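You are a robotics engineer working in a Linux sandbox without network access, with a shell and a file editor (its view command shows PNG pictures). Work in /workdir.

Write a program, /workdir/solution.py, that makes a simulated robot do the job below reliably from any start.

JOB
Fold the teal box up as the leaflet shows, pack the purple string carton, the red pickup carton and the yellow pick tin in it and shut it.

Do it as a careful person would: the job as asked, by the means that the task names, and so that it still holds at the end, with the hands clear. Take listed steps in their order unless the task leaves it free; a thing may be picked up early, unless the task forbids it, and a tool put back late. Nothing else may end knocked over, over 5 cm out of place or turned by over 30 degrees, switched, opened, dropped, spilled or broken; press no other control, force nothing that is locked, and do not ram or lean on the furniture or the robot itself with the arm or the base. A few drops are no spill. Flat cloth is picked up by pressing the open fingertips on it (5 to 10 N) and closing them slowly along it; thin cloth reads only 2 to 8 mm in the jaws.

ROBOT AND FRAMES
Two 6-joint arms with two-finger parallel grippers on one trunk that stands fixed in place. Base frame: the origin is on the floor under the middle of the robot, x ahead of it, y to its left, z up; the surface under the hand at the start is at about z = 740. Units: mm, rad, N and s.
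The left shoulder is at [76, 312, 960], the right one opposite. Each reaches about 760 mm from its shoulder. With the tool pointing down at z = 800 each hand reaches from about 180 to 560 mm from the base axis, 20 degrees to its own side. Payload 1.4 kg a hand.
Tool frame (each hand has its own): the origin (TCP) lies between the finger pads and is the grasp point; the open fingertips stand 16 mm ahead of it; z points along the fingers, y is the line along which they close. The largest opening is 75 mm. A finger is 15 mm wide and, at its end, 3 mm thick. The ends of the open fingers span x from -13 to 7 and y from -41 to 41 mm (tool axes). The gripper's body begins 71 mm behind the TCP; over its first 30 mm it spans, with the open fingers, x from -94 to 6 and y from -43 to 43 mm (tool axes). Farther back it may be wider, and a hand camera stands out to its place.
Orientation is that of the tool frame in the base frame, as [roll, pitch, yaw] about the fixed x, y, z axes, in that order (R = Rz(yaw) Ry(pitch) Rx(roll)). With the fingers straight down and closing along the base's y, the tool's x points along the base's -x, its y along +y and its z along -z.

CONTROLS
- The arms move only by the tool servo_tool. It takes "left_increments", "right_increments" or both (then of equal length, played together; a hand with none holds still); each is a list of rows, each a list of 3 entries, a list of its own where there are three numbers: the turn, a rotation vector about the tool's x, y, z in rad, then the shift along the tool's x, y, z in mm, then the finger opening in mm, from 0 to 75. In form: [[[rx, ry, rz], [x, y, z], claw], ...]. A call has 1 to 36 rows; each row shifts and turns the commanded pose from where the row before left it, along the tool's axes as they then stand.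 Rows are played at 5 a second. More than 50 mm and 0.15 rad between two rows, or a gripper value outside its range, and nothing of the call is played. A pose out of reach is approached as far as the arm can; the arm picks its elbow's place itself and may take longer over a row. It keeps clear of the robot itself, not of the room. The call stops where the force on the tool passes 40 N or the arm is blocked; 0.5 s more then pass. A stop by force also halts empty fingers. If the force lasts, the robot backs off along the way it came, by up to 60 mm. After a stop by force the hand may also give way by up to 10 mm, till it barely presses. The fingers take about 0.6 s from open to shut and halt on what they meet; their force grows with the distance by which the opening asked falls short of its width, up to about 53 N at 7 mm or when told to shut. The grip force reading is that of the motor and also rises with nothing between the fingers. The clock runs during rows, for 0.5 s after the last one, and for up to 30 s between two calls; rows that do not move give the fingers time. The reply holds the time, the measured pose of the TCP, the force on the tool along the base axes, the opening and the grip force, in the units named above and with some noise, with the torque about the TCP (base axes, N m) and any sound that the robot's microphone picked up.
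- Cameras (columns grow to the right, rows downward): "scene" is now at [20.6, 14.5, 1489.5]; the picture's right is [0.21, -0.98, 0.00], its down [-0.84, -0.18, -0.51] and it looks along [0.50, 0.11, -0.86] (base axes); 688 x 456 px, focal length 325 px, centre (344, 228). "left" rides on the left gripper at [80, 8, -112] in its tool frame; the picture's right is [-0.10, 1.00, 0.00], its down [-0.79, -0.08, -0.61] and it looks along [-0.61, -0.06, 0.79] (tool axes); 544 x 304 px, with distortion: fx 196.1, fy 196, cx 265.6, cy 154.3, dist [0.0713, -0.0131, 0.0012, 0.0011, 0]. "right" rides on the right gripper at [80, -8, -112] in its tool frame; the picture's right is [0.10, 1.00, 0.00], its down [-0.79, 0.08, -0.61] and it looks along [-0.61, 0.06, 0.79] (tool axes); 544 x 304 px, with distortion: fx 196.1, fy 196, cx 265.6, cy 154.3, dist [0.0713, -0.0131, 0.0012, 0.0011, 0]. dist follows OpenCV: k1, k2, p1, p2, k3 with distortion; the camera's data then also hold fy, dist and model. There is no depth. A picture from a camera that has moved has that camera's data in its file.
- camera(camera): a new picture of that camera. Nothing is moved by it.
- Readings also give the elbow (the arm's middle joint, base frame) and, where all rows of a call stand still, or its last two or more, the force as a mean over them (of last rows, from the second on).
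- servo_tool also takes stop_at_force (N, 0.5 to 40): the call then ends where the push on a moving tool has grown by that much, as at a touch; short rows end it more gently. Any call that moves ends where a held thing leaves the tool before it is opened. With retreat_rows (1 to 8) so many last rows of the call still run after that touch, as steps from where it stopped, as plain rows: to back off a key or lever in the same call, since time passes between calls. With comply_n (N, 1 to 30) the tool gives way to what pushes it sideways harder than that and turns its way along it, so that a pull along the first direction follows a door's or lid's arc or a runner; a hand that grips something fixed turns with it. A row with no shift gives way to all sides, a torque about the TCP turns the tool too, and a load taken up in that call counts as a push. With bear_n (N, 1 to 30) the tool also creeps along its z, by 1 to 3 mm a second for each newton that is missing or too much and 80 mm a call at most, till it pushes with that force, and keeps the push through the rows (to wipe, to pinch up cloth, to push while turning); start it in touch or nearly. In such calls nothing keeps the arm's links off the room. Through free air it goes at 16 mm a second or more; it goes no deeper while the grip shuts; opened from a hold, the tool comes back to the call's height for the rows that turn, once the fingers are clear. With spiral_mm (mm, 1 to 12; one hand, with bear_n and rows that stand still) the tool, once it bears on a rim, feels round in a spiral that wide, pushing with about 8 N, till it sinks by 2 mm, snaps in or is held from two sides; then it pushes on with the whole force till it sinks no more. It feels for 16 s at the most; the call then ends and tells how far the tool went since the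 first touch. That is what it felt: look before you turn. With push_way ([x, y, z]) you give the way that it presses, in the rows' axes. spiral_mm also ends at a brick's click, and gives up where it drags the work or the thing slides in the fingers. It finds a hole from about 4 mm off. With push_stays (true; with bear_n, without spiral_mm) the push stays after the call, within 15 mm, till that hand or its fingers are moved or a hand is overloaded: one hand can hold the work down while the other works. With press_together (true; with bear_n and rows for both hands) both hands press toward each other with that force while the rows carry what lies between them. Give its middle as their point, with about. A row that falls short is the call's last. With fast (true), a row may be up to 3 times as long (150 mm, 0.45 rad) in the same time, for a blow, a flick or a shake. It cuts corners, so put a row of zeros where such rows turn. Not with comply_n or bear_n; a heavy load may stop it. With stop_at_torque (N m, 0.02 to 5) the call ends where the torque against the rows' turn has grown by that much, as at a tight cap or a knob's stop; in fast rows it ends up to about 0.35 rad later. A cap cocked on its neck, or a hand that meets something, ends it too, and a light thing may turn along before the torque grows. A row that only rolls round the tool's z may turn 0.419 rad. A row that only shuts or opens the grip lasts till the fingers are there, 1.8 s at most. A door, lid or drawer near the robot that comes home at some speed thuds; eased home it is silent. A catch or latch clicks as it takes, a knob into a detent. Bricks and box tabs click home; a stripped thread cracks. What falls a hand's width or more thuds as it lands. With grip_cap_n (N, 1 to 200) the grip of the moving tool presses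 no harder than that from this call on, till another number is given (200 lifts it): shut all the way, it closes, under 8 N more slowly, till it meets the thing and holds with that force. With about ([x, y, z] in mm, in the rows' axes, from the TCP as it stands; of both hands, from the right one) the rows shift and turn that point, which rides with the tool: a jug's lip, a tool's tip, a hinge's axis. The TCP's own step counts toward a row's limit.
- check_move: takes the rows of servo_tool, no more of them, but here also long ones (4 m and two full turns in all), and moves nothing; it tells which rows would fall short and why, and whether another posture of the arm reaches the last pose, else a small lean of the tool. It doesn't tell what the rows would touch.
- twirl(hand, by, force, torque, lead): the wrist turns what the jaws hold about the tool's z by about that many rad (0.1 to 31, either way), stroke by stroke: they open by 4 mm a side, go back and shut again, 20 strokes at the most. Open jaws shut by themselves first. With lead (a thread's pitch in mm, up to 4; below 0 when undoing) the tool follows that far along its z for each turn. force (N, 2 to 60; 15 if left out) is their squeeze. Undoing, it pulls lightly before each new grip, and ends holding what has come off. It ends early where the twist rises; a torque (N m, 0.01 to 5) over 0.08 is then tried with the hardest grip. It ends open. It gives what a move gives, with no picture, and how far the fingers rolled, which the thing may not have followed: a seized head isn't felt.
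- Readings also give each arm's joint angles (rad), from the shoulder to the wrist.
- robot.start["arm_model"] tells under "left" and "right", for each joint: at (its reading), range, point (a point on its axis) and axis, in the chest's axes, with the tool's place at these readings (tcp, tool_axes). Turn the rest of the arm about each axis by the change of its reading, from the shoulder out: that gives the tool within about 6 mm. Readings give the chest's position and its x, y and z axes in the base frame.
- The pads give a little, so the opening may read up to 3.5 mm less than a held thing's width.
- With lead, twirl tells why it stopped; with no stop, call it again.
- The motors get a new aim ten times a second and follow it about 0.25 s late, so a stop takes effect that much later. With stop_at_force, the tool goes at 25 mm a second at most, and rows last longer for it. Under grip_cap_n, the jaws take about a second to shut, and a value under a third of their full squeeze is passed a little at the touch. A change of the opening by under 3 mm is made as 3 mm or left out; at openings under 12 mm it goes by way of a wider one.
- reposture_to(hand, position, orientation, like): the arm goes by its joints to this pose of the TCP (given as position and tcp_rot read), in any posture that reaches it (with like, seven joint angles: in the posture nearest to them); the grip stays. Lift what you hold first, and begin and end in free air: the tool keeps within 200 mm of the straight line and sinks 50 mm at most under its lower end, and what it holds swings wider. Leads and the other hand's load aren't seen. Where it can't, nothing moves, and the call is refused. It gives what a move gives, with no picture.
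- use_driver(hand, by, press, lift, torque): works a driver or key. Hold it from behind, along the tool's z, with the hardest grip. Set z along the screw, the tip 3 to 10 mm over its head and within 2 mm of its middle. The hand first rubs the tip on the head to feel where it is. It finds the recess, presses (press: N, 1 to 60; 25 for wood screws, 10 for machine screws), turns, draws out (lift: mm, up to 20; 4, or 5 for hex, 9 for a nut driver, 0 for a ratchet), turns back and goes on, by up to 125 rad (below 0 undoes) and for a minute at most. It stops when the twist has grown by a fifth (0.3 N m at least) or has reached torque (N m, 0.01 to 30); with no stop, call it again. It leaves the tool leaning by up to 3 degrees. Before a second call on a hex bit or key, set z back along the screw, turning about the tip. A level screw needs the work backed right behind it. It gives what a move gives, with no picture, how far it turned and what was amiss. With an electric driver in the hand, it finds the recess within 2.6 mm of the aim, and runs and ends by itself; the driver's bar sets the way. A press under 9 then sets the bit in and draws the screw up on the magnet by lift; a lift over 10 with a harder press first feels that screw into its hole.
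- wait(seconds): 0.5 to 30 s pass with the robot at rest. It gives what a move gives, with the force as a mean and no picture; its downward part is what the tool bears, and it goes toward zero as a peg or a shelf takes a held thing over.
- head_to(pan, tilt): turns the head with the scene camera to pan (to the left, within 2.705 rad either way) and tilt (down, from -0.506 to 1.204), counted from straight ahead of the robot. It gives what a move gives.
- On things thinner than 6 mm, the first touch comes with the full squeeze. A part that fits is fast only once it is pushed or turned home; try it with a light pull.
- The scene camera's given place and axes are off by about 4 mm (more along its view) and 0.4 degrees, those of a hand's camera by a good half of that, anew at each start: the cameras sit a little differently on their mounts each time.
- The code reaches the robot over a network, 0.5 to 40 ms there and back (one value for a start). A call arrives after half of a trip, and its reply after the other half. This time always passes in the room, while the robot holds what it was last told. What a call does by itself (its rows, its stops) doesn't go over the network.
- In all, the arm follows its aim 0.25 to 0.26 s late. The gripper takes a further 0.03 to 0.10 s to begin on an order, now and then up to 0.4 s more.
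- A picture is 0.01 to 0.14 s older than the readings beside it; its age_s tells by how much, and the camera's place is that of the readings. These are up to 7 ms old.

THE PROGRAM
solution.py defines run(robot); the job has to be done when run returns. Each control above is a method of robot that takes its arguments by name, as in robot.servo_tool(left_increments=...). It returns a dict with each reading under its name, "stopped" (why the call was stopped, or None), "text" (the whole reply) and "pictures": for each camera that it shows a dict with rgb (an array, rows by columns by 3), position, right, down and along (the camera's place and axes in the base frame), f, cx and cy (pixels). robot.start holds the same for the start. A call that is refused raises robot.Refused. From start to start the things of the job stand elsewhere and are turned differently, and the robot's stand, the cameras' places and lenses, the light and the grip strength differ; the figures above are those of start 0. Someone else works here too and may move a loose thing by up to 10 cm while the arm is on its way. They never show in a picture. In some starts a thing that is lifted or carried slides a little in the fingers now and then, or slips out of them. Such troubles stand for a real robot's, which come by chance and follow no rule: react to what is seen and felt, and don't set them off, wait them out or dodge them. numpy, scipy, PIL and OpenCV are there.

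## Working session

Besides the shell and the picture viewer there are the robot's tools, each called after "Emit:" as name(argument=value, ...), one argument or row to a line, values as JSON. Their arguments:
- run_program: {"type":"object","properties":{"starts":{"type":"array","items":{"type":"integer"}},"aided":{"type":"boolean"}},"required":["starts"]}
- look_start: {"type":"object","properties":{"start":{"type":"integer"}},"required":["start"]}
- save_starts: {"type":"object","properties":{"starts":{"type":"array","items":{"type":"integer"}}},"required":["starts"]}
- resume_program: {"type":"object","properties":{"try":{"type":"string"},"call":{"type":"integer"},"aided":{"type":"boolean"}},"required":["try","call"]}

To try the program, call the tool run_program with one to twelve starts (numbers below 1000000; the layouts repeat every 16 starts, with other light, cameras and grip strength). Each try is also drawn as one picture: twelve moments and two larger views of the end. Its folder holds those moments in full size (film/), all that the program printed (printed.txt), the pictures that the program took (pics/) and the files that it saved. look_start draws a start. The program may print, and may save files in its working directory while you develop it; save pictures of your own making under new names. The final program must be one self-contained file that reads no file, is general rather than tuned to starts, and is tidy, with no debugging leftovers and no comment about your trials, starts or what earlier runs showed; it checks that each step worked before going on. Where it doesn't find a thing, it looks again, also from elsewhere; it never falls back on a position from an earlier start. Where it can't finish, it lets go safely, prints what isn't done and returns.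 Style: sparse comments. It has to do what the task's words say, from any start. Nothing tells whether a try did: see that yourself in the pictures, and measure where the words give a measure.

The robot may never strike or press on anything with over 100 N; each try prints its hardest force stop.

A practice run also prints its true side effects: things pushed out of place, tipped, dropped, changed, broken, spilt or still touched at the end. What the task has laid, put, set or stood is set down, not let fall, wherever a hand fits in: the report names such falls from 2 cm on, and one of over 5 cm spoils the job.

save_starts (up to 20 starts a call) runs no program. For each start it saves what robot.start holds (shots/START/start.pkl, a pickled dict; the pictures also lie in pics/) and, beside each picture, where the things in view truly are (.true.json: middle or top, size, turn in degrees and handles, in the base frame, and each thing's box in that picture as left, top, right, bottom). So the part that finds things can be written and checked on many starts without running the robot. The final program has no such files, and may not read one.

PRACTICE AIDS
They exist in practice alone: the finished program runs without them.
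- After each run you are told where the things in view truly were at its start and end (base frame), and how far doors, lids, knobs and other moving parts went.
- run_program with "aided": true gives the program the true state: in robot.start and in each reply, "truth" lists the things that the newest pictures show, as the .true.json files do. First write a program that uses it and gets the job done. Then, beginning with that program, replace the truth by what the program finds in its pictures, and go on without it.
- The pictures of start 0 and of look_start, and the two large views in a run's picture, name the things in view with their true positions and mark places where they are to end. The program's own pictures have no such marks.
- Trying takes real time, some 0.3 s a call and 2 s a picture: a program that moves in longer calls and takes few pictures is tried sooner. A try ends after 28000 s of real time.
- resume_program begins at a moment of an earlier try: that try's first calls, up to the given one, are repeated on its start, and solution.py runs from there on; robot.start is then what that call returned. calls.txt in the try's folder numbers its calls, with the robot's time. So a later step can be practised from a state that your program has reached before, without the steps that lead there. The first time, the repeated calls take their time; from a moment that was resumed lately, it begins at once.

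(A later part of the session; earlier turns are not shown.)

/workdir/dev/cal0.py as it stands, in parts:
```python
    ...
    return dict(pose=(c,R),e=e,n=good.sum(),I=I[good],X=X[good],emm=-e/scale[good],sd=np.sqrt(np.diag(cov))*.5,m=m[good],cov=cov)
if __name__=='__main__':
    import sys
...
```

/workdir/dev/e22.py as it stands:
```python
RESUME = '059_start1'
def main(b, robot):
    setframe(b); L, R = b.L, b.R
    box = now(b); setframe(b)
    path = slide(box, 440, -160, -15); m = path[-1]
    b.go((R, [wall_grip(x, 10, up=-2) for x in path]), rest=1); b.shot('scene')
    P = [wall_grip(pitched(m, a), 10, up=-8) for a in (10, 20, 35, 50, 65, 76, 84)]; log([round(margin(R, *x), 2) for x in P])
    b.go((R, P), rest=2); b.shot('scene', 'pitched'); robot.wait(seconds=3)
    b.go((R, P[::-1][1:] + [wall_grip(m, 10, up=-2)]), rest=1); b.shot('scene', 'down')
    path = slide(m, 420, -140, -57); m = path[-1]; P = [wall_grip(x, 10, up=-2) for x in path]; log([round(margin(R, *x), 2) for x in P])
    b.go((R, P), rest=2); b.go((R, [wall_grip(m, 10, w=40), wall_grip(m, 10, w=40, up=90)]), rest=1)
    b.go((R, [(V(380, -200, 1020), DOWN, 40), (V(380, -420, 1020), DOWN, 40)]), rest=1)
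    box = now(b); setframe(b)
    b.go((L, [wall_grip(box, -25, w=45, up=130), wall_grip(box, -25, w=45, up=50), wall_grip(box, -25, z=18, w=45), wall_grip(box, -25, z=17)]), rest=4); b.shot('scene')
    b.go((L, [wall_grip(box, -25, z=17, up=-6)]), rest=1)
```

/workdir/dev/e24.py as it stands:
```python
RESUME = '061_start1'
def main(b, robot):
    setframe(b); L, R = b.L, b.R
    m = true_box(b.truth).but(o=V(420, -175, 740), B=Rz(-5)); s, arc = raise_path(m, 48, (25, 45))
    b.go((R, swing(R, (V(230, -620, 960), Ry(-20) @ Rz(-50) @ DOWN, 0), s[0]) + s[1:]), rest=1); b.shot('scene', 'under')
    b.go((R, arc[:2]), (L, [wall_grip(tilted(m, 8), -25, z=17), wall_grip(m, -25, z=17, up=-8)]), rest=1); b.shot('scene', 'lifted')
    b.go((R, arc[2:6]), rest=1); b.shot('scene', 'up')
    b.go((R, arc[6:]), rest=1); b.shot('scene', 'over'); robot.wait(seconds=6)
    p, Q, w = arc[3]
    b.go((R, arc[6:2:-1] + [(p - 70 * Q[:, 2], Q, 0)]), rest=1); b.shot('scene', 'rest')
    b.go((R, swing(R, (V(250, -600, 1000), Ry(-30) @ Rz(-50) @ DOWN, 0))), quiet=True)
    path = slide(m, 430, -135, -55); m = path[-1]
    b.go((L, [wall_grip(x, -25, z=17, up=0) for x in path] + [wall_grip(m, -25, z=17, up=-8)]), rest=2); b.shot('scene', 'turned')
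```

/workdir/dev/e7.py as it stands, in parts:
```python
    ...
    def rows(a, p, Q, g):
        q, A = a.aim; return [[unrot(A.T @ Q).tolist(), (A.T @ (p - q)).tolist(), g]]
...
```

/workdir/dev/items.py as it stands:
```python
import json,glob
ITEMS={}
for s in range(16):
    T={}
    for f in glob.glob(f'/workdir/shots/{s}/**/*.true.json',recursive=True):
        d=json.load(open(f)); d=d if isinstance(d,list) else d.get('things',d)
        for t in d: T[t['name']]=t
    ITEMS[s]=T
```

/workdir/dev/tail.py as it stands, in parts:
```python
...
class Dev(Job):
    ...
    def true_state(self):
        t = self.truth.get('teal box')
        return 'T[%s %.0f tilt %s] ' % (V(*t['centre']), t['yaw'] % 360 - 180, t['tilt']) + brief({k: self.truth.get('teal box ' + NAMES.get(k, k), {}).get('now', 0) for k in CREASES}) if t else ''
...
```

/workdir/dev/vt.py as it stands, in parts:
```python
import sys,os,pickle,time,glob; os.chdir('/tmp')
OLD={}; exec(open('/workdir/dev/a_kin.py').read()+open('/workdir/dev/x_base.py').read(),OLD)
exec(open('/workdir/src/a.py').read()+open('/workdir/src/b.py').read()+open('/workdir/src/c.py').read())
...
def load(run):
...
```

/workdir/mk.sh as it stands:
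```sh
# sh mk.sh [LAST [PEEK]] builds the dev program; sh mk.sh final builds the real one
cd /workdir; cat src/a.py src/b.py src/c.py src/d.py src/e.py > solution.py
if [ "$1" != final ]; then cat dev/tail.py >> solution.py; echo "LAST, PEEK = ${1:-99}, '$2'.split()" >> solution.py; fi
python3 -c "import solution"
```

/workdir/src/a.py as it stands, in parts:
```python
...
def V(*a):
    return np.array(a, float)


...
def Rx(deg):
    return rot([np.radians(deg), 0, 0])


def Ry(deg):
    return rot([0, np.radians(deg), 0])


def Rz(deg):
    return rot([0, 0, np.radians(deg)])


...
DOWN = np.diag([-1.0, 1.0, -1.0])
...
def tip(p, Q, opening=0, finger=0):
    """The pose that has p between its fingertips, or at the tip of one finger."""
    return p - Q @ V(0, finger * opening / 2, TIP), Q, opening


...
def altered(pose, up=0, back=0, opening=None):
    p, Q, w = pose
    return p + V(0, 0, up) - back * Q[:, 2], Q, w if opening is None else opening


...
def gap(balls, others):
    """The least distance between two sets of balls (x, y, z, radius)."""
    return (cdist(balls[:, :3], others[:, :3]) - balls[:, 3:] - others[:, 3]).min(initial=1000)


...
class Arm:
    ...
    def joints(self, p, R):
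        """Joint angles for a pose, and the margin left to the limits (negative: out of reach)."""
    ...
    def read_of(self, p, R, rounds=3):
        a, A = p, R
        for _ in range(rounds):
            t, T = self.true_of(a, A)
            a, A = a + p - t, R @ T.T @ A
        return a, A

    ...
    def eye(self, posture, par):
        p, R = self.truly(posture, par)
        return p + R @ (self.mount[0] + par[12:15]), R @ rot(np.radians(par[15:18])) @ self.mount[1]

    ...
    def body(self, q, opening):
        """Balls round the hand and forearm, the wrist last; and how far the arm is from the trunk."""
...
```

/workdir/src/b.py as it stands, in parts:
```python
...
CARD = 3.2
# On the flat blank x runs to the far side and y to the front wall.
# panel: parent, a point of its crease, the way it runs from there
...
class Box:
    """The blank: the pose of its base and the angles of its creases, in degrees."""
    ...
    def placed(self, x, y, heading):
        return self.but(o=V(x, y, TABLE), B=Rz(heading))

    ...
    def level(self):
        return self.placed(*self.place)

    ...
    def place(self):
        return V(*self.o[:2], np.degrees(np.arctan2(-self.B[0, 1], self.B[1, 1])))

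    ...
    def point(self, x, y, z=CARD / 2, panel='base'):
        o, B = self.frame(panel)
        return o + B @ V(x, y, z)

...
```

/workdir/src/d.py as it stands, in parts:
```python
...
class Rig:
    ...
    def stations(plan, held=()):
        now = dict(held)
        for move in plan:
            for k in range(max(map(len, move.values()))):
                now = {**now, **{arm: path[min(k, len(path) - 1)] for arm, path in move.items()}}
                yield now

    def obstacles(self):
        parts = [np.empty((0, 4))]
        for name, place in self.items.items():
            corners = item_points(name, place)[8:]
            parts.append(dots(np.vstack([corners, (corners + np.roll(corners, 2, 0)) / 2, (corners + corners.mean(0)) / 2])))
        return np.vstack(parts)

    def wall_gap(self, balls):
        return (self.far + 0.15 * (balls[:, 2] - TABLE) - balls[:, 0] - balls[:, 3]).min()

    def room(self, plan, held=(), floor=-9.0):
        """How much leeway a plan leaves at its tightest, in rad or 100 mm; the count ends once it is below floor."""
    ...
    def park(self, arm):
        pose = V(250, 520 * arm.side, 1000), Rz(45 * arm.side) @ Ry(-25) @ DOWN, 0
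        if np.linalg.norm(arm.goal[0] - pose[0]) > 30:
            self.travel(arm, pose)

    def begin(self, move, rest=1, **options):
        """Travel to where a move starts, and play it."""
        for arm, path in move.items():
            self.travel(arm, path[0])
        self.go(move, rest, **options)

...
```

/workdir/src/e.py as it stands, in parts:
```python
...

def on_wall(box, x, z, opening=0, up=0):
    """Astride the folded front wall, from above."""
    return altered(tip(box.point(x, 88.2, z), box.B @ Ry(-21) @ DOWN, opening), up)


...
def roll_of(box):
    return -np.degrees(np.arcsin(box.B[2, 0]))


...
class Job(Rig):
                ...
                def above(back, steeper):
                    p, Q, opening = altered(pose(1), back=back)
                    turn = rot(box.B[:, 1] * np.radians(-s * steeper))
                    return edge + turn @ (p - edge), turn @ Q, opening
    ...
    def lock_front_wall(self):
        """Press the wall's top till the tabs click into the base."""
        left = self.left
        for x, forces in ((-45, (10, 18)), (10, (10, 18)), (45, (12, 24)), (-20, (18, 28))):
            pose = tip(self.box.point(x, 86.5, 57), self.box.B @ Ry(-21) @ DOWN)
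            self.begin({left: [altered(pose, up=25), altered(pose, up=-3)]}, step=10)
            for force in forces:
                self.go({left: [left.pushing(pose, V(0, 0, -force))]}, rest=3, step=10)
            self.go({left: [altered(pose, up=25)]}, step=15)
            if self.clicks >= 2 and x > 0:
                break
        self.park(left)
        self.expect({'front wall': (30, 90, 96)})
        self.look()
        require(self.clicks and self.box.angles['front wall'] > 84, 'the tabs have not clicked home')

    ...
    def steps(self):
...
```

```bash
cd /workdir && python3 -c "
import sys; sys.path.insert(0,'dev')
from items import ITEMS
for k,v in ITEMS[1].items():
    if 'teal box ' not in k: print(k,v)
"
cat > dev/mock.py <<'EOF'
# dry run of all plans: python3 dev/mock.py START...
import sys,os,pickle,time,traceback; os.chdir('/tmp'); sys.path.insert(0,'/workdir/dev')
os.environ['OMP_NUM_THREADS']='1'; os.environ['OPENBLAS_NUM_THREADS']='1'
from items import ITEMS as TRUE
exec(''.join(open(f'/workdir/src/{n}.py').read() for n in 'abcde'))
np.set_printoptions(suppress=True,precision=1,linewidth=220)
EDGE={3:200,6:200,8:350,**dict.fromkeys((2,5,7,11,12,13,14),250),**dict.fromkeys((0,1,4,9,10,15),300)}
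def require(c,o): pass
class R:
    class Refused(Exception): pass
    def head_to(self,**k): return None
class Mock(Job):
    def __init__(self,s):
        r=R(); r.start=pickle.load(open(f'/workdir/shots/{s}/start.pkl','rb')); super().__init__(r); self.s=s; self.clock=0; self.notes=[]
        self.T={n:V(*t['centre'][:2],t['yaw']) for n,t in TRUE[s].items() if n in ITEMS or n=='teal box'}
    def take(self,r): pass
    def wait(self,s): self.clock+=s
    def play(self,rows,options):
        for arm,path in rows.items():
            *arm.aim,arm.grip=path[-1]; arm.read=tuple(arm.aim); arm.width=max(arm.grip,3)
            if self.holding and self.holding[0]=='front wall' and arm is self.left: arm.width=8.5
            m=min(arm.joints(*p[:2])[1] for p in path); tr=min(arm.body(arm.joints(*p[:2])[0],p[2])[1] for p in path)
            if m<0.01 or tr<0: self.notes.append('%s %s margin %.2f trunk %.0f'%([f.name for f in traceback.extract_stack()][-3],arm.name,m,tr))
        self.clock+=len(path)/5+.5
        return {}
    def check_grip(self,arm,layers=1): arm.width=3 if layers==1 else 8.5
    def survey(self):
        for arm in self.arms: self.park(arm)
        b=self.T['teal box']; self.box=Box(np.zeros(3),np.eye(3)).placed(b[0],b[1],b[2]%360-180); self.near=EDGE[self.s]; self.far=self.near+390
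        self.items={n:p for n,p in self.T.items() if n in ITEMS}
    def calibrate(self,arm,count): pass
    def view(self,c): return None
    def look(self,*a,lifted=False):
        self.doubts={}
        if not lifted: self.box=self.box.level()
    def find(self,name): return self.T[name]
    def spot(self,home,*a):
        t=time.process_time(); p=super().spot(home,*a); self.notes.append('spot %s %.1fs'%(p,time.process_time()-t)); return p
    def choose(self,options,held=(),floor=-9.):
        w,p=super().choose(options,held,floor); who=[f.name for f in traceback.extract_stack()][-2]
        if who not in('spot','worth','let_go') and p:
            r=self.room(p,held); self.notes.append('%s w%.2f r%.2f'%(who,w,r)+(' '+self.why(p,held) if r<.05 else ''))
        return w,p
    def why(self,plan,held):
        out=[]; things=self.obstacles(); now=dict(held)
        for i,move in enumerate(plan):
          for k,st in enumerate(self.stations([move],now)):
            B=[]
            for arm,pose in st.items():
                q,m=arm.joints(*arm.read_of(*pose[:2])); b,tr=arm.body(q,pose[2]); B.append(b)
                j=np.minimum(q-arm.LIMITS[:,0],arm.LIMITS[:,1]-q).argmin()+1
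                out+=[(v,f'{n}:{arm.name[0]}@{i}.{k}') for n,v in ((f'J{j}',m),('trunk',tr/100),('wall',self.wall_gap(b)/100),('item',gap(b,things)/100))]
            if len(B)==2: out+=[((np.linalg.norm(B[0][-1]-B[1][-1])-185)/100,f'wrists@{i}.{k}'),((gap(*B)+8)/100,f'arms@{i}.{k}')]
          now=st
        return min(out)[1]
    def pack(self,name):
        global find_item
        find_item=lambda *a,**k:self.T[name]
        super().pack(name)
def merit(*a): return -abs(roll_of(a[1])+18)
if __name__=='__main__':
  for s in map(int,sys.argv[1:]):
    j=Mock(s); print('=== start',s,'edge',EDGE[s],j.T['teal box'])
    for k,(what,step) in enumerate(j.steps()):
        t=time.process_time()
        try: step()
        except Exception as e: j.notes.append('FAIL '+repr(e)+str([(f.name,f.lineno) for f in traceback.extract_tb(e.__traceback__)][1:]))
        if j.notes: print(k,what[:22],'| %.0fs cpu %.0f |'%(j.clock,time.process_time()-t),j.box.place.round(),'; '.join(j.notes),flush=True)
        j.notes=[]
EOF
timeout 500 python3 dev/mock.py 1
```

```text
teal box {'name': 'teal box', 'centre': [424.0, -125.0, 741.0], 'size': [203.0, 183.0, 3.0], 'yaw': -177.0, 'tilt': 0, 'foot_top_z': [740.0, 743.0], 'box': [-21, 111, 89, 191]}
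purple string carton {'name': 'purple string carton', 'centre': [483.0, 184.0, 750.0], 'size': [98.0, 54.0, 20.0], 'yaw': -95.0, 'tilt': 0, 'foot_top_z': [740.0, 760.0], 'box': [135, 160, 182, 182]}
red pickup carton {'name': 'red pickup carton', 'centre': [396.0, 186.0, 753.0], 'size': [92.0, 46.0, 26.0], 'yaw': -102.0, 'tilt': 0, 'foot_top_z': [740.0, 766.0], 'box': [114, 127, 172, 157]}
yellow pick tin {'name': 'yellow pick tin', 'centre': [656.0, 148.0, 749.0], 'size': [60.0, 46.0, 18.0], 'yaw': -2.0, 'tilt': 0, 'foot_top_z': [740.0, 758.0]}
caddy {'name': 'caddy', 'centre': [500.0, 440.0, 756.0], 'size': [232.0, 308.0, 32.0], 'yaw': -90.0, 'tilt': 0, 'foot_top_z': [740.0, 772.0], 'box': [199, 107, 323, 219]}
=== start 1 edge 300 [ 424. -125. -177.]
2 lay the blank out | 22s cpu 0 | [ 424. -155.   -0.] lay_out w0.19 r0.20
5 take hold of the blank | 50s cpu 0 | [ 424. -183.   -0.] take_hold w0.15 r0.20
6 raise the near side | 72s cpu 1 | [ 418. -183.   -0.] spot None 0.2s; raise_side w0.15 r0.20; raise_side w0.18 r0.20
7 set the near side upri | 104s cpu 1 | [ 365. -135.  -10.] spot [ 365. -135.  -10.] 0.6s; arrange w0.14 r0.14
8 raise the far side | 130s cpu 1 | [ 376. -133.  -10.] spot None 0.3s; raise_side w0.18 r0.20; raise_side w0.18 r0.20
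9 set the far side uprig | 153s cpu 0 | [ 376. -133.  -10.] spot None 0.1s; arrange w0.17 r0.17
10 fold the near front ea | 186s cpu 0 | [ 392. -230.   -0.] spot [ 392. -230.    0.] 0.1s; arrange w0.17 r0.20
11 fold the far front ear | 209s cpu 0 | [ 392. -230.   -0.] spot None 0.0s; arrange w0.20 r0.20
12 fold the far back ear  | 232s cpu 0 | [ 392. -230.   -0.] spot None 0.0s; arrange w0.20 r0.20
13 fold the near back ear | 255s cpu 0 | [ 392. -230.   -0.] spot None 0.0s; arrange w0.20 r0.20
14 fold the front wall | 306s cpu 1 | [ 392. -230.   -0.] spot None 0.7s; arrange w0.10 r0.10
15 lock the front wall | 317s cpu 0 | [ 392. -230.   -0.] travel left margin -0.00 trunk 56; FAIL Setback('a pose is out of reach of the left arm')[('lock_front_wall', 1280), ('begin', 772), ('go', 664)]
16 bend the back wall | 344s cpu 0 | [ 440. -160.  -15.] spot [ 440. -160.  -15.] 0.0s; arrange w0.20 r0.20
17 raise the back wall | 378s cpu 0 | [ 465. -160.  -15.] travel left margin -0.00 trunk 103; spot [ 465. -160.  -15.] 0.1s; arrange w0.19 r0.20
18 fold the far wing in | 404s cpu 0 | [ 450. -105.  -55.] spot [ 450. -105.  -55.] 0.2s; arrange w0.20 r0.20
19 fold the near wing in | 429s cpu 0 | [ 450. -105.  -55.] spot None 0.0s; arrange w0.20 r0.20
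20 fold the flap in | 453s cpu 0 | [ 420. -140.  -10.] spot [ 420. -140.  -10.] 0.1s; arrange w0.20 r0.20
21 set the box ready | 460s cpu 0 | [ 405. -120.  -20.] spot [ 405. -120.  -20.] 0.0s; arrange w0.20 r0.20
22 pack the purple string | 492s cpu 0 | [ 405. -120.  -20.] pack w0.16 r0.17; pack w0.16 r0.17
23 pack the red pickup ca | 515s cpu 0 | [ 405. -120.  -20.] pack w0.19 r0.20; pack w0.19 r0.20
24 pack the yellow pick t | 537s cpu 0 | [ 405. -120.  -20.] pack w0.17 r0.20; pack w0.17 r0.20
25 shut the lid | 586s cpu 0 | [ 425. -130.   -3.] spot [ 425. -130.   -3.] 0.1s; arrange w0.20 r0.20
```

```bash
cd /workdir && cat > /tmp/t1.py <<'EOF'
import sys; sys.argv=['x']; exec(open('/workdir/dev/mock.py').read().split("if __name__")[0])
j=Mock(1)
for a in j.arms:
    pose = V(250, 520 * a.side, 1000), Rz(45 * a.side) @ Ry(-25) @ DOWN, 0
    q,m=a.joints(*pose[:2]); print(np.round(q,2).tolist(),m,a.body(q,0)[1])
box=Box(np.zeros(3),np.eye(3)).placed(392,-230,0)
for x in (-45,10,45,-20):
  for tilt in (-21,-30):
    for rx in (0,-15):
      pose = tip(box.point(x, 86.5, 57), box.B @Rx(rx)@ Ry(tilt) @ DOWN)
      print(x,tilt,rx,[(np.round(j.left.joints(*altered(pose,up=u)[:2])[0],2).tolist(),round(j.left.joints(*altered(pose,up=u)[:2])[1],2)) for u in (25,)])
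EOF
python3 /tmp/t1.py; grep -n "86.5" -B8 -A12 dev/e24.py dev/e23.py dev/e22.py | head -80
```

```text
[-0.87, -0.16, 1.91, 0.96, 1.54, -0.07] 0.577464097198916 108.48594016104289
[-0.87, -0.16, 1.91, 0.96, 1.54, -0.07] 0.577464097198916 108.48594016104289
-45 -21 0 [([1.04, 1.05, 0.8, 1.1, 1.88, 1.01], np.float64(0.2))]
-45 -21 -15 [([0.98, 0.78, 1.35, 0.6, 1.74, 1.0], np.float64(0.78))]
-45 -30 0 [([1.09, 0.94, 1.04, 0.9, 2.03, 1.02], np.float64(0.4))]
-45 -30 -15 [([1.04, 0.72, 1.49, 0.44, 1.89, 1.03], np.float64(0.98))]
10 -21 0 [([0.95, 1.34, 0.24, 1.34, 1.87, 0.92], np.float64(-0.07))]
10 -21 -15 [([0.89, 0.92, 1.1, 0.69, 1.7, 0.91], np.float64(0.47))]
10 -30 0 [([0.99, 1.1, 0.74, 0.99, 2.0, 0.93], np.float64(0.16))]
10 -30 -15 [([0.94, 0.83, 1.3, 0.5, 1.85, 0.94], np.float64(0.7))]
45 -21 0 [([0.9, 1.35, 0.24, 1.32, 1.86, 0.87], np.float64(-0.27))]
45 -21 -15 [([0.84, 1.04, 0.87, 0.8, 1.68, 0.87], np.float64(0.25))]
45 -30 0 [([0.94, 1.35, 0.24, 1.22, 1.99, 0.87], np.float64(-0.01))]
45 -30 -15 [([0.89, 0.92, 1.13, 0.56, 1.82, 0.89], np.float64(0.5))]
-20 -21 0 [([1.0, 1.16, 0.6, 1.18, 1.88, 0.96], np.float64(0.08))]
-20 -21 -15 [([0.94, 0.84, 1.25, 0.63, 1.72, 0.96], np.float64(0.64))]
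-20 -30 0 [([1.04, 1.0, 0.93, 0.93, 2.02, 0.98], np.float64(0.3))]
-20 -30 -15 [([0.99, 0.76, 1.41, 0.46, 1.87, 0.99], np.float64(0.86))]
dev/e23.py-1-RESUME = '058_start1'
dev/e23.py-2-def main(b, robot):
dev/e23.py-3-    setframe(b); L, R = b.L, b.R
dev/e23.py-4-    p, Q = L.pose
dev/e23.py-5-    b.go((L, [(p + V(0, 0, 2), Q, 34), (p + V(0, 0, 70), Q, 34)]), (R, [(*R.pose, 0), (R.pose[0] + V(0, 0, 100), R.pose[1], 0)]), rest=1, quiet=True)
dev/e23.py-6-    b.go((R, [PARK['right']]), quiet=True)
dev/e23.py-7-    box = now(b); setframe(b)
dev/e23.py-8-    for X in (-45, 10):
dev/e23.py:9:        P = wall_grip(box, X, z=57, w=0); P = tip(box.point('base', X, 86.5, 57), P[1], 0)
dev/e23.py-10-        b.go((L, [(P[0] + V(0, 0, 14), P[1], 0)]), rest=2); b.go((L, [(P[0] + V(0, 0, -3), P[1], 0)]), rest=1)
dev/e23.py-11-        for F in (10, 18):
dev/e23.py-12-            b.go((L, [pushing(L, P, V(0, 0, -F))]), rest=3, step=10); b.shot('left', 'press%d' % F)
dev/e23.py-13-        b.go((L, [(P[0] + V(0, 0, 14), P[1], 0)]), rest=2); b.shot('left', 'off')
dev/e23.py-14-    box = now(b); setframe(b)
dev/e23.py-15-    b.go((L, [wall_grip(box, -25, w=45, up=50), wall_grip(box, -25, z=18, w=45), wall_grip(box, -25, z=17)]), rest=4); b.shot('left')
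dev/e23.py-16-    path = slide(box, 420, -175, -5); m = path[-1]
dev/e23.py-17-    s, arc = raise_path(m, 48, (25, 45))
dev/e23.py-18-    b.go((L, [wall_grip(x, -25, z=17) for x in path] + [wall_grip(tilted(m, a), -25, z=17) for a in (7, 14, 20)]), rest=1); b.shot('scene', 'tilted')
dev/e23.py-19-    b.go((R, [(s[0][0] + V(0, -20, 80), s[0][1], 0)] + s), rest=1); b.shot('scene', 'under')
dev/e23.py-20-    b.go((R, arc[:2]), (L, [wall_grip(tilted(m, 8), -25, z=17), wall_grip(m, -25, z=17, up=-8)]), rest=1); b.shot('scene', 'lifted')
dev/e23.py-21-    b.go((R, arc[2:6]), rest=1); b.shot('scene', 'up')
```

```bash
cd /workdir && python3 - <<'EOF'
s=open('src/e.py').read()
s=s.replace('''def on_wall(box, x, z, opening=0, up=0):
    """Astride the folded front wall, from above."""
    return altered(tip(box.point(x, 88.2, z), box.B @ Ry(-21) @ DOWN, opening), up)''','''def on_wall(box, x, z, opening=0, up=0):
    """Astride the folded front wall, from above; the left hand's place is at x < 0, where it has to lean more."""
    return altered(tip(box.point(x, 88.2, z), box.B @ Ry(-32 if x < 0 else -21) @ DOWN, opening), up)''')
s=s.replace('''            pose = tip(self.box.point(x, 86.5, 57), self.box.B @ Ry(-21) @ DOWN)
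            self.begin({left: [altered(pose, up=25), altered(pose, up=-3)]}, step=10)
''','''            poses = [tip(self.box.point(x, 86.5, 57), self.box.B @ Rx(-roll) @ Ry(-lean) @ DOWN) for roll in (0, 8, 16) for lean in (21, 30)]
            pose = self.choose((0.02 * k, [{left: [altered(pose, up=25), pose]}]) for k, pose in enumerate(poses))[1][0][left][1]
            self.begin({left: [altered(pose, up=25), altered(pose, up=-3)]}, step=10)
''')
open('src/e.py','w').write(s)
EOF
(timeout 900 python3 dev/mock.py 0 2 3 4 5 6 7 8 9 10 11 12 13 14 15 > /tmp/mock.txt 2>&1 &) ; sh mk.sh 6
```

```text
(no output)
```

Emit:
run_program(
  starts=[0,3,8],
  aided=true,
)

```text
start 0: the program ran to its end; ended at 399 s after 239 calls; force stops 0; side effects: none; picture: runs/070_start0/film.png
truly, at the start (base frame, mm): teal box middle [500.0, -110.0, 741.0], turned 166.0 degrees; purple string carton middle [521.0, 194.0, 750.0], turned 102.0 degrees; teal box inside top [500.0, -112.0, 743.0], turned 166.0 degrees; red pickup carton middle [395.0, 247.0, 753.0], turned 86.0 degrees; yellow pick tin middle [615.0, 166.0, 749.0], turned 29.0 degrees; teal box right side middle [376.0, -79.0, 741.0], turned to 0.0 degrees (shut 90.0, open 0.0); teal box right back ear middle [348.0, -193.0, 741.0], turned to 0.0 degrees (shut 90.0, open 0.0); teal box right front ear middle [405.0, 35.0, 741.0], turned to -0.0 degrees (shut 90.0, open 0.0); teal box back wall middle [472.0, -225.0, 741.0], turned to -0.0 degrees (shut 90.0, open 0.0); teal box right lid wing middle [329.0, -310.0, 741.0], turned to 0.0 degrees (shut 90.0, open 0.0); teal box front wall middle [529.0, 4.0, 741.0], turned to -0.0 degrees (shut 90.0, open 0.0); teal box wall top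 middle [536.0, 33.0, 741.0], turned to -0.0 degrees (shut 90.0, open 0.0); teal box inner wall middle [543.0, 62.0, 741.0], turned to -0.0 degrees (shut 90.0, open 0.0); teal box lid middle [444.0, -335.0, 741.0], turned to 0.0 degrees (shut 90.0, open 0.0); teal box left side middle [625.0, -141.0, 741.0], turned to 0.0 degrees (shut 90.0, open 0.0); teal box left back ear middle [596.0, -255.0, 741.0], turned to 0.0 degrees (shut 90.0, open 0.0)
truly, at the end (base frame, mm): teal box middle [448.0, -142.0, 741.0], turned 167.0 degrees; purple string carton middle [521.0, 194.0, 750.0], turned 102.0 degrees; teal box inside top [448.0, -144.0, 743.0], turned 167.0 degrees; red pickup carton middle [395.0, 247.0, 753.0], turned 86.0 degrees; yellow pick tin middle [615.0, 166.0, 749.0], turned 29.0 degrees; teal box lid flap middle [371.0, -473.0, 741.0], turned to 0.0 degrees (shut 90.0, open 0.0); teal box right lid wing middle [280.0, -344.0, 742.0], turned to 0.0 degrees (shut 90.0, open 0.0); teal box lid middle [395.0, -367.0, 742.0], turned to -0.0 degrees (shut 90.0, open 0.0); caddy middle [500.0, 440.0, 756.0], turned -90.0 degrees; teal box left lid wing middle [509.0, -397.0, 742.0], turned to 0.0 degrees (shut 90.0, open 0.0); teal box right back ear middle [297.0, -227.0, 742.0], turned to 0.1 degrees (shut 90.0, open 0.0); teal box back wall middle [421.0, -257.0, 742.0], turned to 0.0 degrees (shut 90.0, open 0.0)
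truly, parts that move: teal box right side turns from 90 (shut) to 0 (open) degrees: 0 at the start, 0 to 0.1 on the way, 0.1 at the end; teal box right back ear turns from 90 (shut) to 0 (open) degrees: 0 at the start, 0 to 0.1 on the way, 0.1 at the end; teal box right front ear turns from 90 (shut) to 0 (open) degrees: -0 at the start, -0 to -0 on the way, 0 at the end; teal box back wall turns from 90 (shut) to 0 (open) degrees: -0 at the start, -0 to -0 on the way, 0 at the end; teal box right lid wing turns from 90 (shut) to 0 (open) degrees: 0 at the start, 0 to 0 on the way, 0 at the end; teal box front wall turns from 90 (shut) to 0 (open) degrees: -0 at the start, -0 to -0 on the way, 0 at the end; teal box wall top turns from 90 (shut) to 0 (open) degrees: -0 at the start, -0 to -0 on the way, -0 at the end; teal box inner wall turns from 90 (shut) to 0 (open) degrees: -0 at the start, -0 to -0 on the way, -0 at the end
gave up at lay the blank out the blank does not follow the fingers

start 3: the program ran to its end; ended at 393 s after 239 calls; force stops 0; side effects: none; picture: runs/070_start3/film.png
truly, at the start (base frame, mm): teal box middle [361.0, -186.0, 741.0], turned 174.0 degrees; purple string carton middle [429.0, 146.0, 750.0], turned 104.0 degrees; teal box inside top [361.0, -188.0, 743.0], turned 174.0 degrees; red pickup carton middle [255.0, 42.0, 753.0], turned 66.0 degrees; yellow pick tin middle [274.0, 173.0, 749.0], turned 62.0 degrees; teal box right side middle [234.0, -173.0, 741.0], turned to 0.0 degrees (shut 90.0, open 0.0); teal box front wall middle [373.0, -68.0, 741.0], turned to -0.0 degrees (shut 90.0, open 0.0); teal box right front ear middle [246.0, -56.0, 741.0], turned to -0.0 degrees (shut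 90.0, open 0.0); teal box wall top middle [377.0, -39.0, 741.0], turned to -0.0 degrees (shut 90.0, open 0.0); teal box inner wall middle [380.0, -9.0, 741.0], turned to -0.0 degrees (shut 90.0, open 0.0); teal box back wall middle [349.0, -304.0, 741.0], turned to -0.0 degrees (shut 90.0, open 0.0); teal box right back ear middle [222.0, -290.0, 741.0], turned to 0.0 degrees (shut 90.0, open 0.0); teal box left side middle [489.0, -199.0, 741.0], turned to 0.0 degrees (shut 90.0, open 0.0); teal box left front ear middle [501.0, -82.0, 741.0], turned to -0.0 degrees (shut 90.0, open 0.0); teal box left back ear middle [476.0, -316.0, 741.0], turned to 0.0 degrees (shut 90.0, open 0.0); teal box lid middle [337.0, -416.0, 741.0], turned to 0.0 degrees (shut 90.0, open 0.0)
truly, at the end (base frame, mm): teal box middle [334.0, -148.0, 741.0], turned 174.0 degrees; purple string carton middle [429.0, 146.0, 750.0], turned 104.0 degrees; teal box inside top [334.0, -150.0, 743.0], turned 174.0 degrees; red pickup carton middle [236.0, 59.0, 753.0], turned 79.0 degrees; yellow pick tin middle [274.0, 173.0, 749.0], turned 62.0 degrees; teal box lid flap middle [298.0, -486.0, 741.0], turned to 0.0 degrees (shut 90.0, open 0.0); teal box lid middle [310.0, -378.0, 742.0], turned to -0.0 degrees (shut 90.0, open 0.0); teal box right lid wing middle [192.0, -369.0, 742.0], turned to 0.0 degrees (shut 90.0, open 0.0); teal box left lid wing middle [426.0, -394.0, 742.0], turned to 0.0 degrees (shut 90.0, open 0.0); caddy middle [400.0, 340.0, 756.0], turned -90.0 degrees; teal box back wall middle [322.0, -266.0, 742.0], turned to 0.0 degrees (shut 90.0, open 0.0); teal box right back ear middle [194.0, -252.0, 742.0], turned to 0.1 degrees (shut 90.0, open 0.0); teal box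 left back ear middle [449.0, -279.0, 742.0], turned to 0.1 degrees (shut 90.0, open 0.0)
truly, parts that move: teal box right side turns from 90 (shut) to 0 (open) degrees: 0 at the start, 0 to 0.1 on the way, 0.1 at the end; teal box front wall turns from 90 (shut) to 0 (open) degrees: -0 at the start, -0 to 0.2 on the way, -0 at the end; teal box right front ear turns from 90 (shut) to 0 (open) degrees: -0 at the start, -0 to 0.6 on the way, 0.4 at the end; teal box wall top turns from 90 (shut) to 0 (open) degrees: -0 at the start, -0 to 0.1 on the way, 0.1 at the end; teal box inner wall turns from 90 (shut) to 0 (open) degrees: -0 at the start, -0 to -0 on the way, 0 at the end; teal box back wall turns from 90 (shut) to 0 (open) degrees: -0 at the start, -0 to -0 on the way, 0 at the end; teal box right back ear turns from 90 (shut) to 0 (open) degrees: 0 at the start, 0 to 0.2 on the way, 0.1 at the end; teal box left side turns from 90 (shut) to 0 (open) degrees: 0 at the start, 0 to 0.1 on the way, 0.1 at the end
gave up at lay the blank out the blank does not follow the fingers

start 8: the program ran to its end; ended at 381 s after 239 calls; force stops 0; side effects: none; picture: runs/070_start8/film.png
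truly, at the start (base frame, mm): teal box middle [491.0, -193.0, 741.0], turned -165.0 degrees; purple string carton middle [517.0, 121.0, 750.0], turned -96.0 degrees; teal box inside top [492.0, -195.0, 743.0], turned -165.0 degrees; red pickup carton middle [403.0, 125.0, 753.0], turned -91.0 degrees; yellow pick tin middle [664.0, 6.0, 749.0], turned 178.0 degrees; teal box right side middle [368.0, -227.0, 741.0], turned to 0.0 degrees (shut 90.0, open 0.0); teal box right front ear middle [337.0, -114.0, 741.0], turned to -0.0 degrees (shut 90.0, open 0.0); teal box right back ear middle [399.0, -341.0, 741.0], turned to 0.0 degrees (shut 90.0, open 0.0); teal box inner wall middle [444.0, -22.0, 741.0], turned to -0.0 degrees (shut 90.0, open 0.0); teal box front wall middle [460.0, -79.0, 741.0], turned to -0.0 degrees (shut 90.0, open 0.0); teal box wall top middle [452.0, -50.0, 741.0], turned to -0.0 degrees (shut 90.0, open 0.0); teal box back wall middle [523.0, -307.0, 741.0], turned to -0.0 degrees (shut 90.0, open 0.0); teal box right lid wing middle [440.0, -451.0, 741.0], turned to 0.0 degrees (shut 90.0, open 0.0); teal box left side middle [615.0, -159.0, 741.0], turned to 0.0 degrees (shut 90.0, open 0.0); teal box left front ear middle [583.0, -46.0, 741.0], turned to -0.0 degrees (shut 90.0, open 0.0); teal box lid middle [553.0, -416.0, 741.0], turned to 0.0 degrees (shut 90.0, open 0.0)
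truly, at the end (base frame, mm): teal box middle [465.0, -207.0, 741.0], turned -166.0 degrees; purple string carton middle [517.0, 121.0, 750.0], turned -96.0 degrees; teal box inside top [466.0, -208.0, 743.0], turned -166.0 degrees; red pickup carton middle [403.0, 125.0, 753.0], turned -91.0 degrees; yellow pick tin middle [664.0, 6.0, 749.0], turned 178.0 degrees; teal box right lid wing middle [408.0, -463.0, 742.0], turned to 0.0 degrees (shut 90.0, open 0.0); teal box right back ear middle [369.0, -352.0, 742.0], turned to 0.1 degrees (shut 90.0, open 0.0); teal box lid middle [521.0, -431.0, 742.0], turned to -0.0 degrees (shut 90.0, open 0.0); teal box right side middle [341.0, -238.0, 742.0], turned to 0.1 degrees (shut 90.0, open 0.0); teal box lid flap middle [548.0, -536.0, 741.0], turned to 0.0 degrees (shut 90.0, open 0.0); teal box back wall middle [494.0, -321.0, 742.0], turned to 0.0 degrees (shut 90.0, open 0.0); caddy middle [550.0, 340.0, 756.0], turned -90.0 degrees
truly, parts that move: teal box right side turns from 90 (shut) to 0 (open) degrees: 0 at the start, 0 to 0.1 on the way, 0.1 at the end; teal box right front ear turns from 90 (shut) to 0 (open) degrees: -0 at the start, -0 to -0 on the way, -0 at the end; teal box right back ear turns from 90 (shut) to 0 (open) degrees: 0 at the start, 0 to 0.1 on the way, 0.1 at the end; teal box inner wall turns from 90 (shut) to 0 (open) degrees: -0 at the start, -0 to -0 on the way, -0 at the end; teal box front wall turns from 90 (shut) to 0 (open) degrees: -0 at the start, -0 to -0 on the way, 0 at the end; teal box wall top turns from 90 (shut) to 0 (open) degrees: -0 at the start, -0 to -0 on the way, 0 at the end; teal box back wall turns from 90 (shut) to 0 (open) degrees: -0 at the start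, -0 to -0 on the way, 0 at the end; teal box right lid wing turns from 90 (shut) to 0 (open) degrees: 0 at the start, 0 to 0 on the way, 0 at the end
gave up at lay the blank out the blank does not follow the fingers
```

```bash
cd /workdir && head -45 runs/070_start0/log.txt | cut -c1-200; head -22 runs/070_start8/log.txt | cut -c1-200; grep -E "FAIL|margin|@" /tmp/mock.txt | cut -c1-220 | head -60
```

```text
STEP 0 find the box | call 0 clock 0.0 real 0
  table 299 686 [ 499.7 -108.5  -14.1] {'pur': array([521. , 195.2, 101.9]), 'red': array([393.4, 249.1,  85.5]), 'yel': array([614.7, 167.1,  33. ])} T[[ 500. -110.  741.] -14 tilt 0] 
STEP 1 calibrate the right arm | call 4 clock 7.9 real 9
  look #7 37s trust 0.92 [ 499.8 -108.6  -14.1] roll -0  | T[[ 500. -110.  741.] -14 tilt 0] 
STEP 2 lay the blank out | call 18 clock 36.9 real 42
  choose lay_out worth 0.19 room 0.20
    43 begin r [  1.6 -38.4  15. ] err [1.6 1.5 3. ] F [0.3 0.1 0.5] w 69.9
    45 lay_out r [ -0.  -39.7   2.9] err [12.3  9.5 23.2] F [-5.  -2.6  8.6] w 69.9
    47 lay_out r [-40.1 -76.3   4.3] err [37.4 26.4 20.2] F [3.7 3.4 7.7] w 69.9
    48 lay_out r [-52.8 -87.7   4. ] err [41.5 26.6 19.8] F [3.6 4.3 7.8] w 69.9
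    49 lay_out r [-57.3 -90.6   4.1] err [41.4 24.  19.9] F [4.  1.9 7.7] w 69.9
    50 lay_out r [  0.7 -41.5   5.4] err [1.5 1.  0.3] F [-6.2 -1.1  1.3] w 69.9
    51 lay_out r [ -1.9 -41.4  52.5] err [-1.   1.2 -2.6] F [ 2.7  1.2 -2.6] w 69.9
  look #8 55s trust 0.91 [ 456.5 -135.8  -13.6] roll -0  | T[[ 457. -137.  742.] -14 tilt 0] 
  choose lay_out worth 0.19 room 0.20
    61 begin r [  1.2 -37.1  15.8] err [1.1 2.9 3.9] F [-4.  -2.7  1.7] w 69.9
    63 lay_out r [  0.5 -39.9   3.1] err [12.1  8.2 18.6] F [ 0.3 -0.   6.5] w 69.9
    64 lay_out r [-10.7 -41.9   4.3] err [32.3 20.9 19.9] F [3.3 2.8 8. ] w 69.9
    65 lay_out r [-18.  -47.9   4.3] err [36.4 23.7 19.8] F [2.5 3.5 9.8] w 69.9
    66 lay_out r [-19.2 -49.    4.5] err [39.2 25.5 20. ] F [3.4 4.2 7.9] w 69.9
    67 lay_out r [  4.8 -37.7   6. ] err [1.4 1.1 0.5] F [-1.3 -0.4  0.1] w 69.9
    68 lay_out r [  3.1 -37.4  54. ] err [-0.2  1.5 -1.5] F [-2.   0.2 -1.6] w 69.9
  look #9 72s trust 0.91 [ 449.3 -139.7  -13.5] roll -0  | T[[ 450. -141.  742.] -13 tilt 0] 
  choose lay_out worth 0.19 room 0.20
    78 begin r [  2.  -37.5  14.9] err [2.  2.3 2.9] F [ 0.8  0.1 -0.5] w 69.9
    80 lay_out r [  0.8 -39.5   3.5] err [12.3  8.4 18.2] F [1.8 0.5 7.3] w 69.9
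    81 lay_out r [ -9.4 -40.1   3.5] err [27.4 15.9 18.9] F [4.  2.6 7.4] w 69.9
    82 lay_out r [ -9.9 -41.2   4. ] err [33.4 19.8 19.3] F [2.9 3.5 9.7] w 69.9
    83 lay_out r [-10.4 -41.6   4.4] err [39.  23.2 19.6] F [3.6 4.4 7.7] w 69.6
    84 lay_out r [  9.2 -36.2   5.7] err [2.5 1.5 0.3] F [-1.2  0.2  0.2] w 69.9
    85 lay_out r [  5.9 -37.8  52.5] err [-0.5 -0.  -2.9] F [ 1.4  0.7 -3.6] w 69.9
  look #10 89s trust 0.91 [ 449.1 -139.8  -13.5] roll -0  | T[[ 450. -141.  741.] -13 tilt 0] 
  choose lay_out worth 0.19 room 0.20
    94 begin r [  1.4 -38.5  13.7] err [1.4 1.4 1.7] F [-1.1  0.3  0.8] w 69.9
    96 lay_out r [  0.7 -39.9   3.4] err [12.2  8.  18.1] F [-2.1 -0.7  7. ] w 69.9
    98 lay_out r [ -9.4 -40.3   3.6] err [27.4 15.5 19. ] F [4.  2.7 7.6] w 69.9
    99 lay_out r [-10.2 -41.6   4.1] err [33.  18.9 19.4] F [3.7 2.5 8.7] w 69.9
    100 lay_out r [-10.6 -41.8   4.5] err [38.3 22.1 19.7] F [4.7 3.3 7.5] w 69.9
    101 lay_out r [  9.1 -36.9   5.6] err [2.8 1.  0.1] F [0.1 0.5 0.5] w 69.9
    102 lay_out r [  5.6 -38.1  52.2] err [-0.4 -0.1 -3.3] F [-3.6  0.6 -2.7] w 69.9
  look #11 106s trust 0.91 [ 449.  -139.9  -13.3] roll -0  | T[[ 450. -141.  741.] -13 tilt 0] 
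  choose lay_out worth 0.19 room 0.20
    111 begin r [  1.7 -37.6  14.7] err [1.6 2.2 2.7] F [-0.6  0.5  0.9] w 70.2
    113 lay_out r [  0.6 -39.4   3.8] err [12.1  8.4 18.5] F [3.8 1.3 7.6] w 70.2
    115 lay_out r [ -9.4 -40.1   3.5] err [27.4 15.5 18.9] F [3.8 2.  8.8] w 69.9
STEP 0 find the box | call 0 clock 0.0 real 0
  table 347 742 [ 487.5 -201.6   15.3] {'pur': array([514.2, 111.9,  84.6]), 'red': array([399.6, 116.1,  88.4]), 'yel': array([660.3,  -4.2, 175.4])} T[[ 491. -193.  741.] 15 tilt 0] 
STEP 1 calibrate the right arm | call 4 clock 9.5 real 11
  look #7 40s trust 0.89 [ 488.5 -201.7   15.2] roll -0  | T[[ 491. -193.  741.] 15 tilt 0] 
STEP 2 lay the blank out | call 18 clock 40.1 real 44
  choose lay_out worth 0.19 room 0.20
    46 begin r [ -0.3 -39.   13.6] err [-0.3  1.   1.6] F [-0.6 -0.4  0.6] w 70.2
    48 lay_out r [ -0.1 -39.1   3.8] err [14.5 -1.5 22.5] F [-0.1 -0.3  7.2] w 70.2
    49 lay_out r [-13.2 -47.8   4.5] err [42.1 -1.2 23.2] F [2.4 1.  8.3] w 70.0
    50 lay_out r [-24.8 -49.6   4.4] err [48.1 -4.  23. ] F [ 5.7 -0.1  7. ] w 70.0
    51 lay_out r [-30.4 -49.    4.7] err [48.6 -6.1 23.2] F [ 3.3 -0.2 10. ] w 70.0
    52 lay_out r [  4.3 -40.9   5.8] err [3.1 0.9 0.1] F [1.5 0.3 1.3] w 70.0
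    53 lay_out r [  0.1 -42.9  51.6] err [-0.9 -1.  -4. ] F [ 0.   0.9 -3.8] w 70.2
  look #8 57s trust 0.85 [ 467.5 -212.3   14.4] roll -0  | T[[ 469. -204.  741.] 15 tilt 0] 
  choose lay_out worth 0.19 room 0.20
    62 begin r [  3.  -39.9  13.6] err [2.9 0.  1.7] F [-7.9  1.2  2.3] w 70.2
    64 lay_out r [  1.6 -40.5   4.4] err [15.6 -2.9 20.9] F [ 3.  -0.1  8.1] w 70.0
    65 lay_out r [ -2.5 -42.7   4.1] err [26.3 -0.6 21.9] F [ 2.8 -0.5  7.9] w 70.0
    66 lay_out r [ -3.  -42.9   4.2] err [30.5 -1.4 22. ] F [3.9 1.7 8.1] w 70.0
    67 lay_out r [ -3.9 -42.7   4.3] err [33.8 -1.9 22.1] F [ 5.8 -0.6  7.6] w 70.0
    68 lay_out r [  4.5 -38.4   6.2] err [1.  1.2 0.9] F [11.   0.6 -2.8] w 70.0
    69 lay_out r [  2.  -39.6  52.8] err [-1.5  0.1 -2.5] F [ 7.6  1.7 -2.9] w 70.2
5 take hold of the blank | 54s cpu 1 | [ 324. -168.   -0.] take_hold w-0.27 r-0.22 trunk:r@1.0; take_hold right margin 0.63 trunk -22; take_hold right margin 0.63 trunk -19
14 fold the front wall | 320s cpu 5 | [ 392. -230.  -10.] spot [ 392. -230.  -10.] 5.0s; arrange w-0.06 r-0.06 item:l@4.0
14 fold the front wall | 312s cpu 5 | [ 352. -260.  -10.] spot [ 352. -260.  -10.] 4.8s; arrange w0.05 r0.05 item:l@4.0
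15 lock the front wall | 360s cpu 0 | [ 352. -260.  -10.] lock_front_wall w0.18 r0.18; lock_front_wall left margin 0.27 trunk -4; lock_front_wall left margin 0.18 trunk -2; lock_front_wall w0.14 r0.20; lock_front_wall w0
5 take hold of the blank | 51s cpu 1 | [ 324. -168.   -0.] take_hold w-0.27 r-0.22 trunk:r@1.0; take_hold right margin 0.63 trunk -22; take_hold right margin 0.63 trunk -19
15 lock the front wall | 368s cpu 0 | [ 392. -230.   10.] lock_front_wall w0.16 r0.20; lock_front_wall left margin 0.55 trunk -3; lock_front_wall left margin 0.45 trunk -0; lock_front_wall w0.16 r0.20; lock_front_wall w0
22 pack the purple string | 541s cpu 0 | [ 405. -120.  -20.] pack w-0.39 r-0.23 wall:l@0.2; pack w-0.39 r-0.23 wall:l@0.2
7 set the near side upri | 111s cpu 2 | [ 365. -165.   -0.] spot [ 365. -165.    0.] 1.4s; arrange w0.03 r0.03 item:l@0.0
9 set the far side uprig | 162s cpu 0 | [ 386. -165.   -0.] spot None 0.1s; arrange w0.03 r0.03 item:l@0.0
15 lock the front wall | 368s cpu 0 | [ 332. -260.  -10.] lock_front_wall w0.03 r0.03 trunk:l@0.1; lock_front_wall left margin 0.32 trunk -16; lock_front_wall left margin 0.35 trunk -23; lock_front_wall left margin 0.26 
24 pack the yellow pick t | 589s cpu 0 | [ 405. -120.  -20.] pack w-0.03 r0.04 wall:l@0.2; pack w-0.03 r0.04 wall:l@0.2
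```

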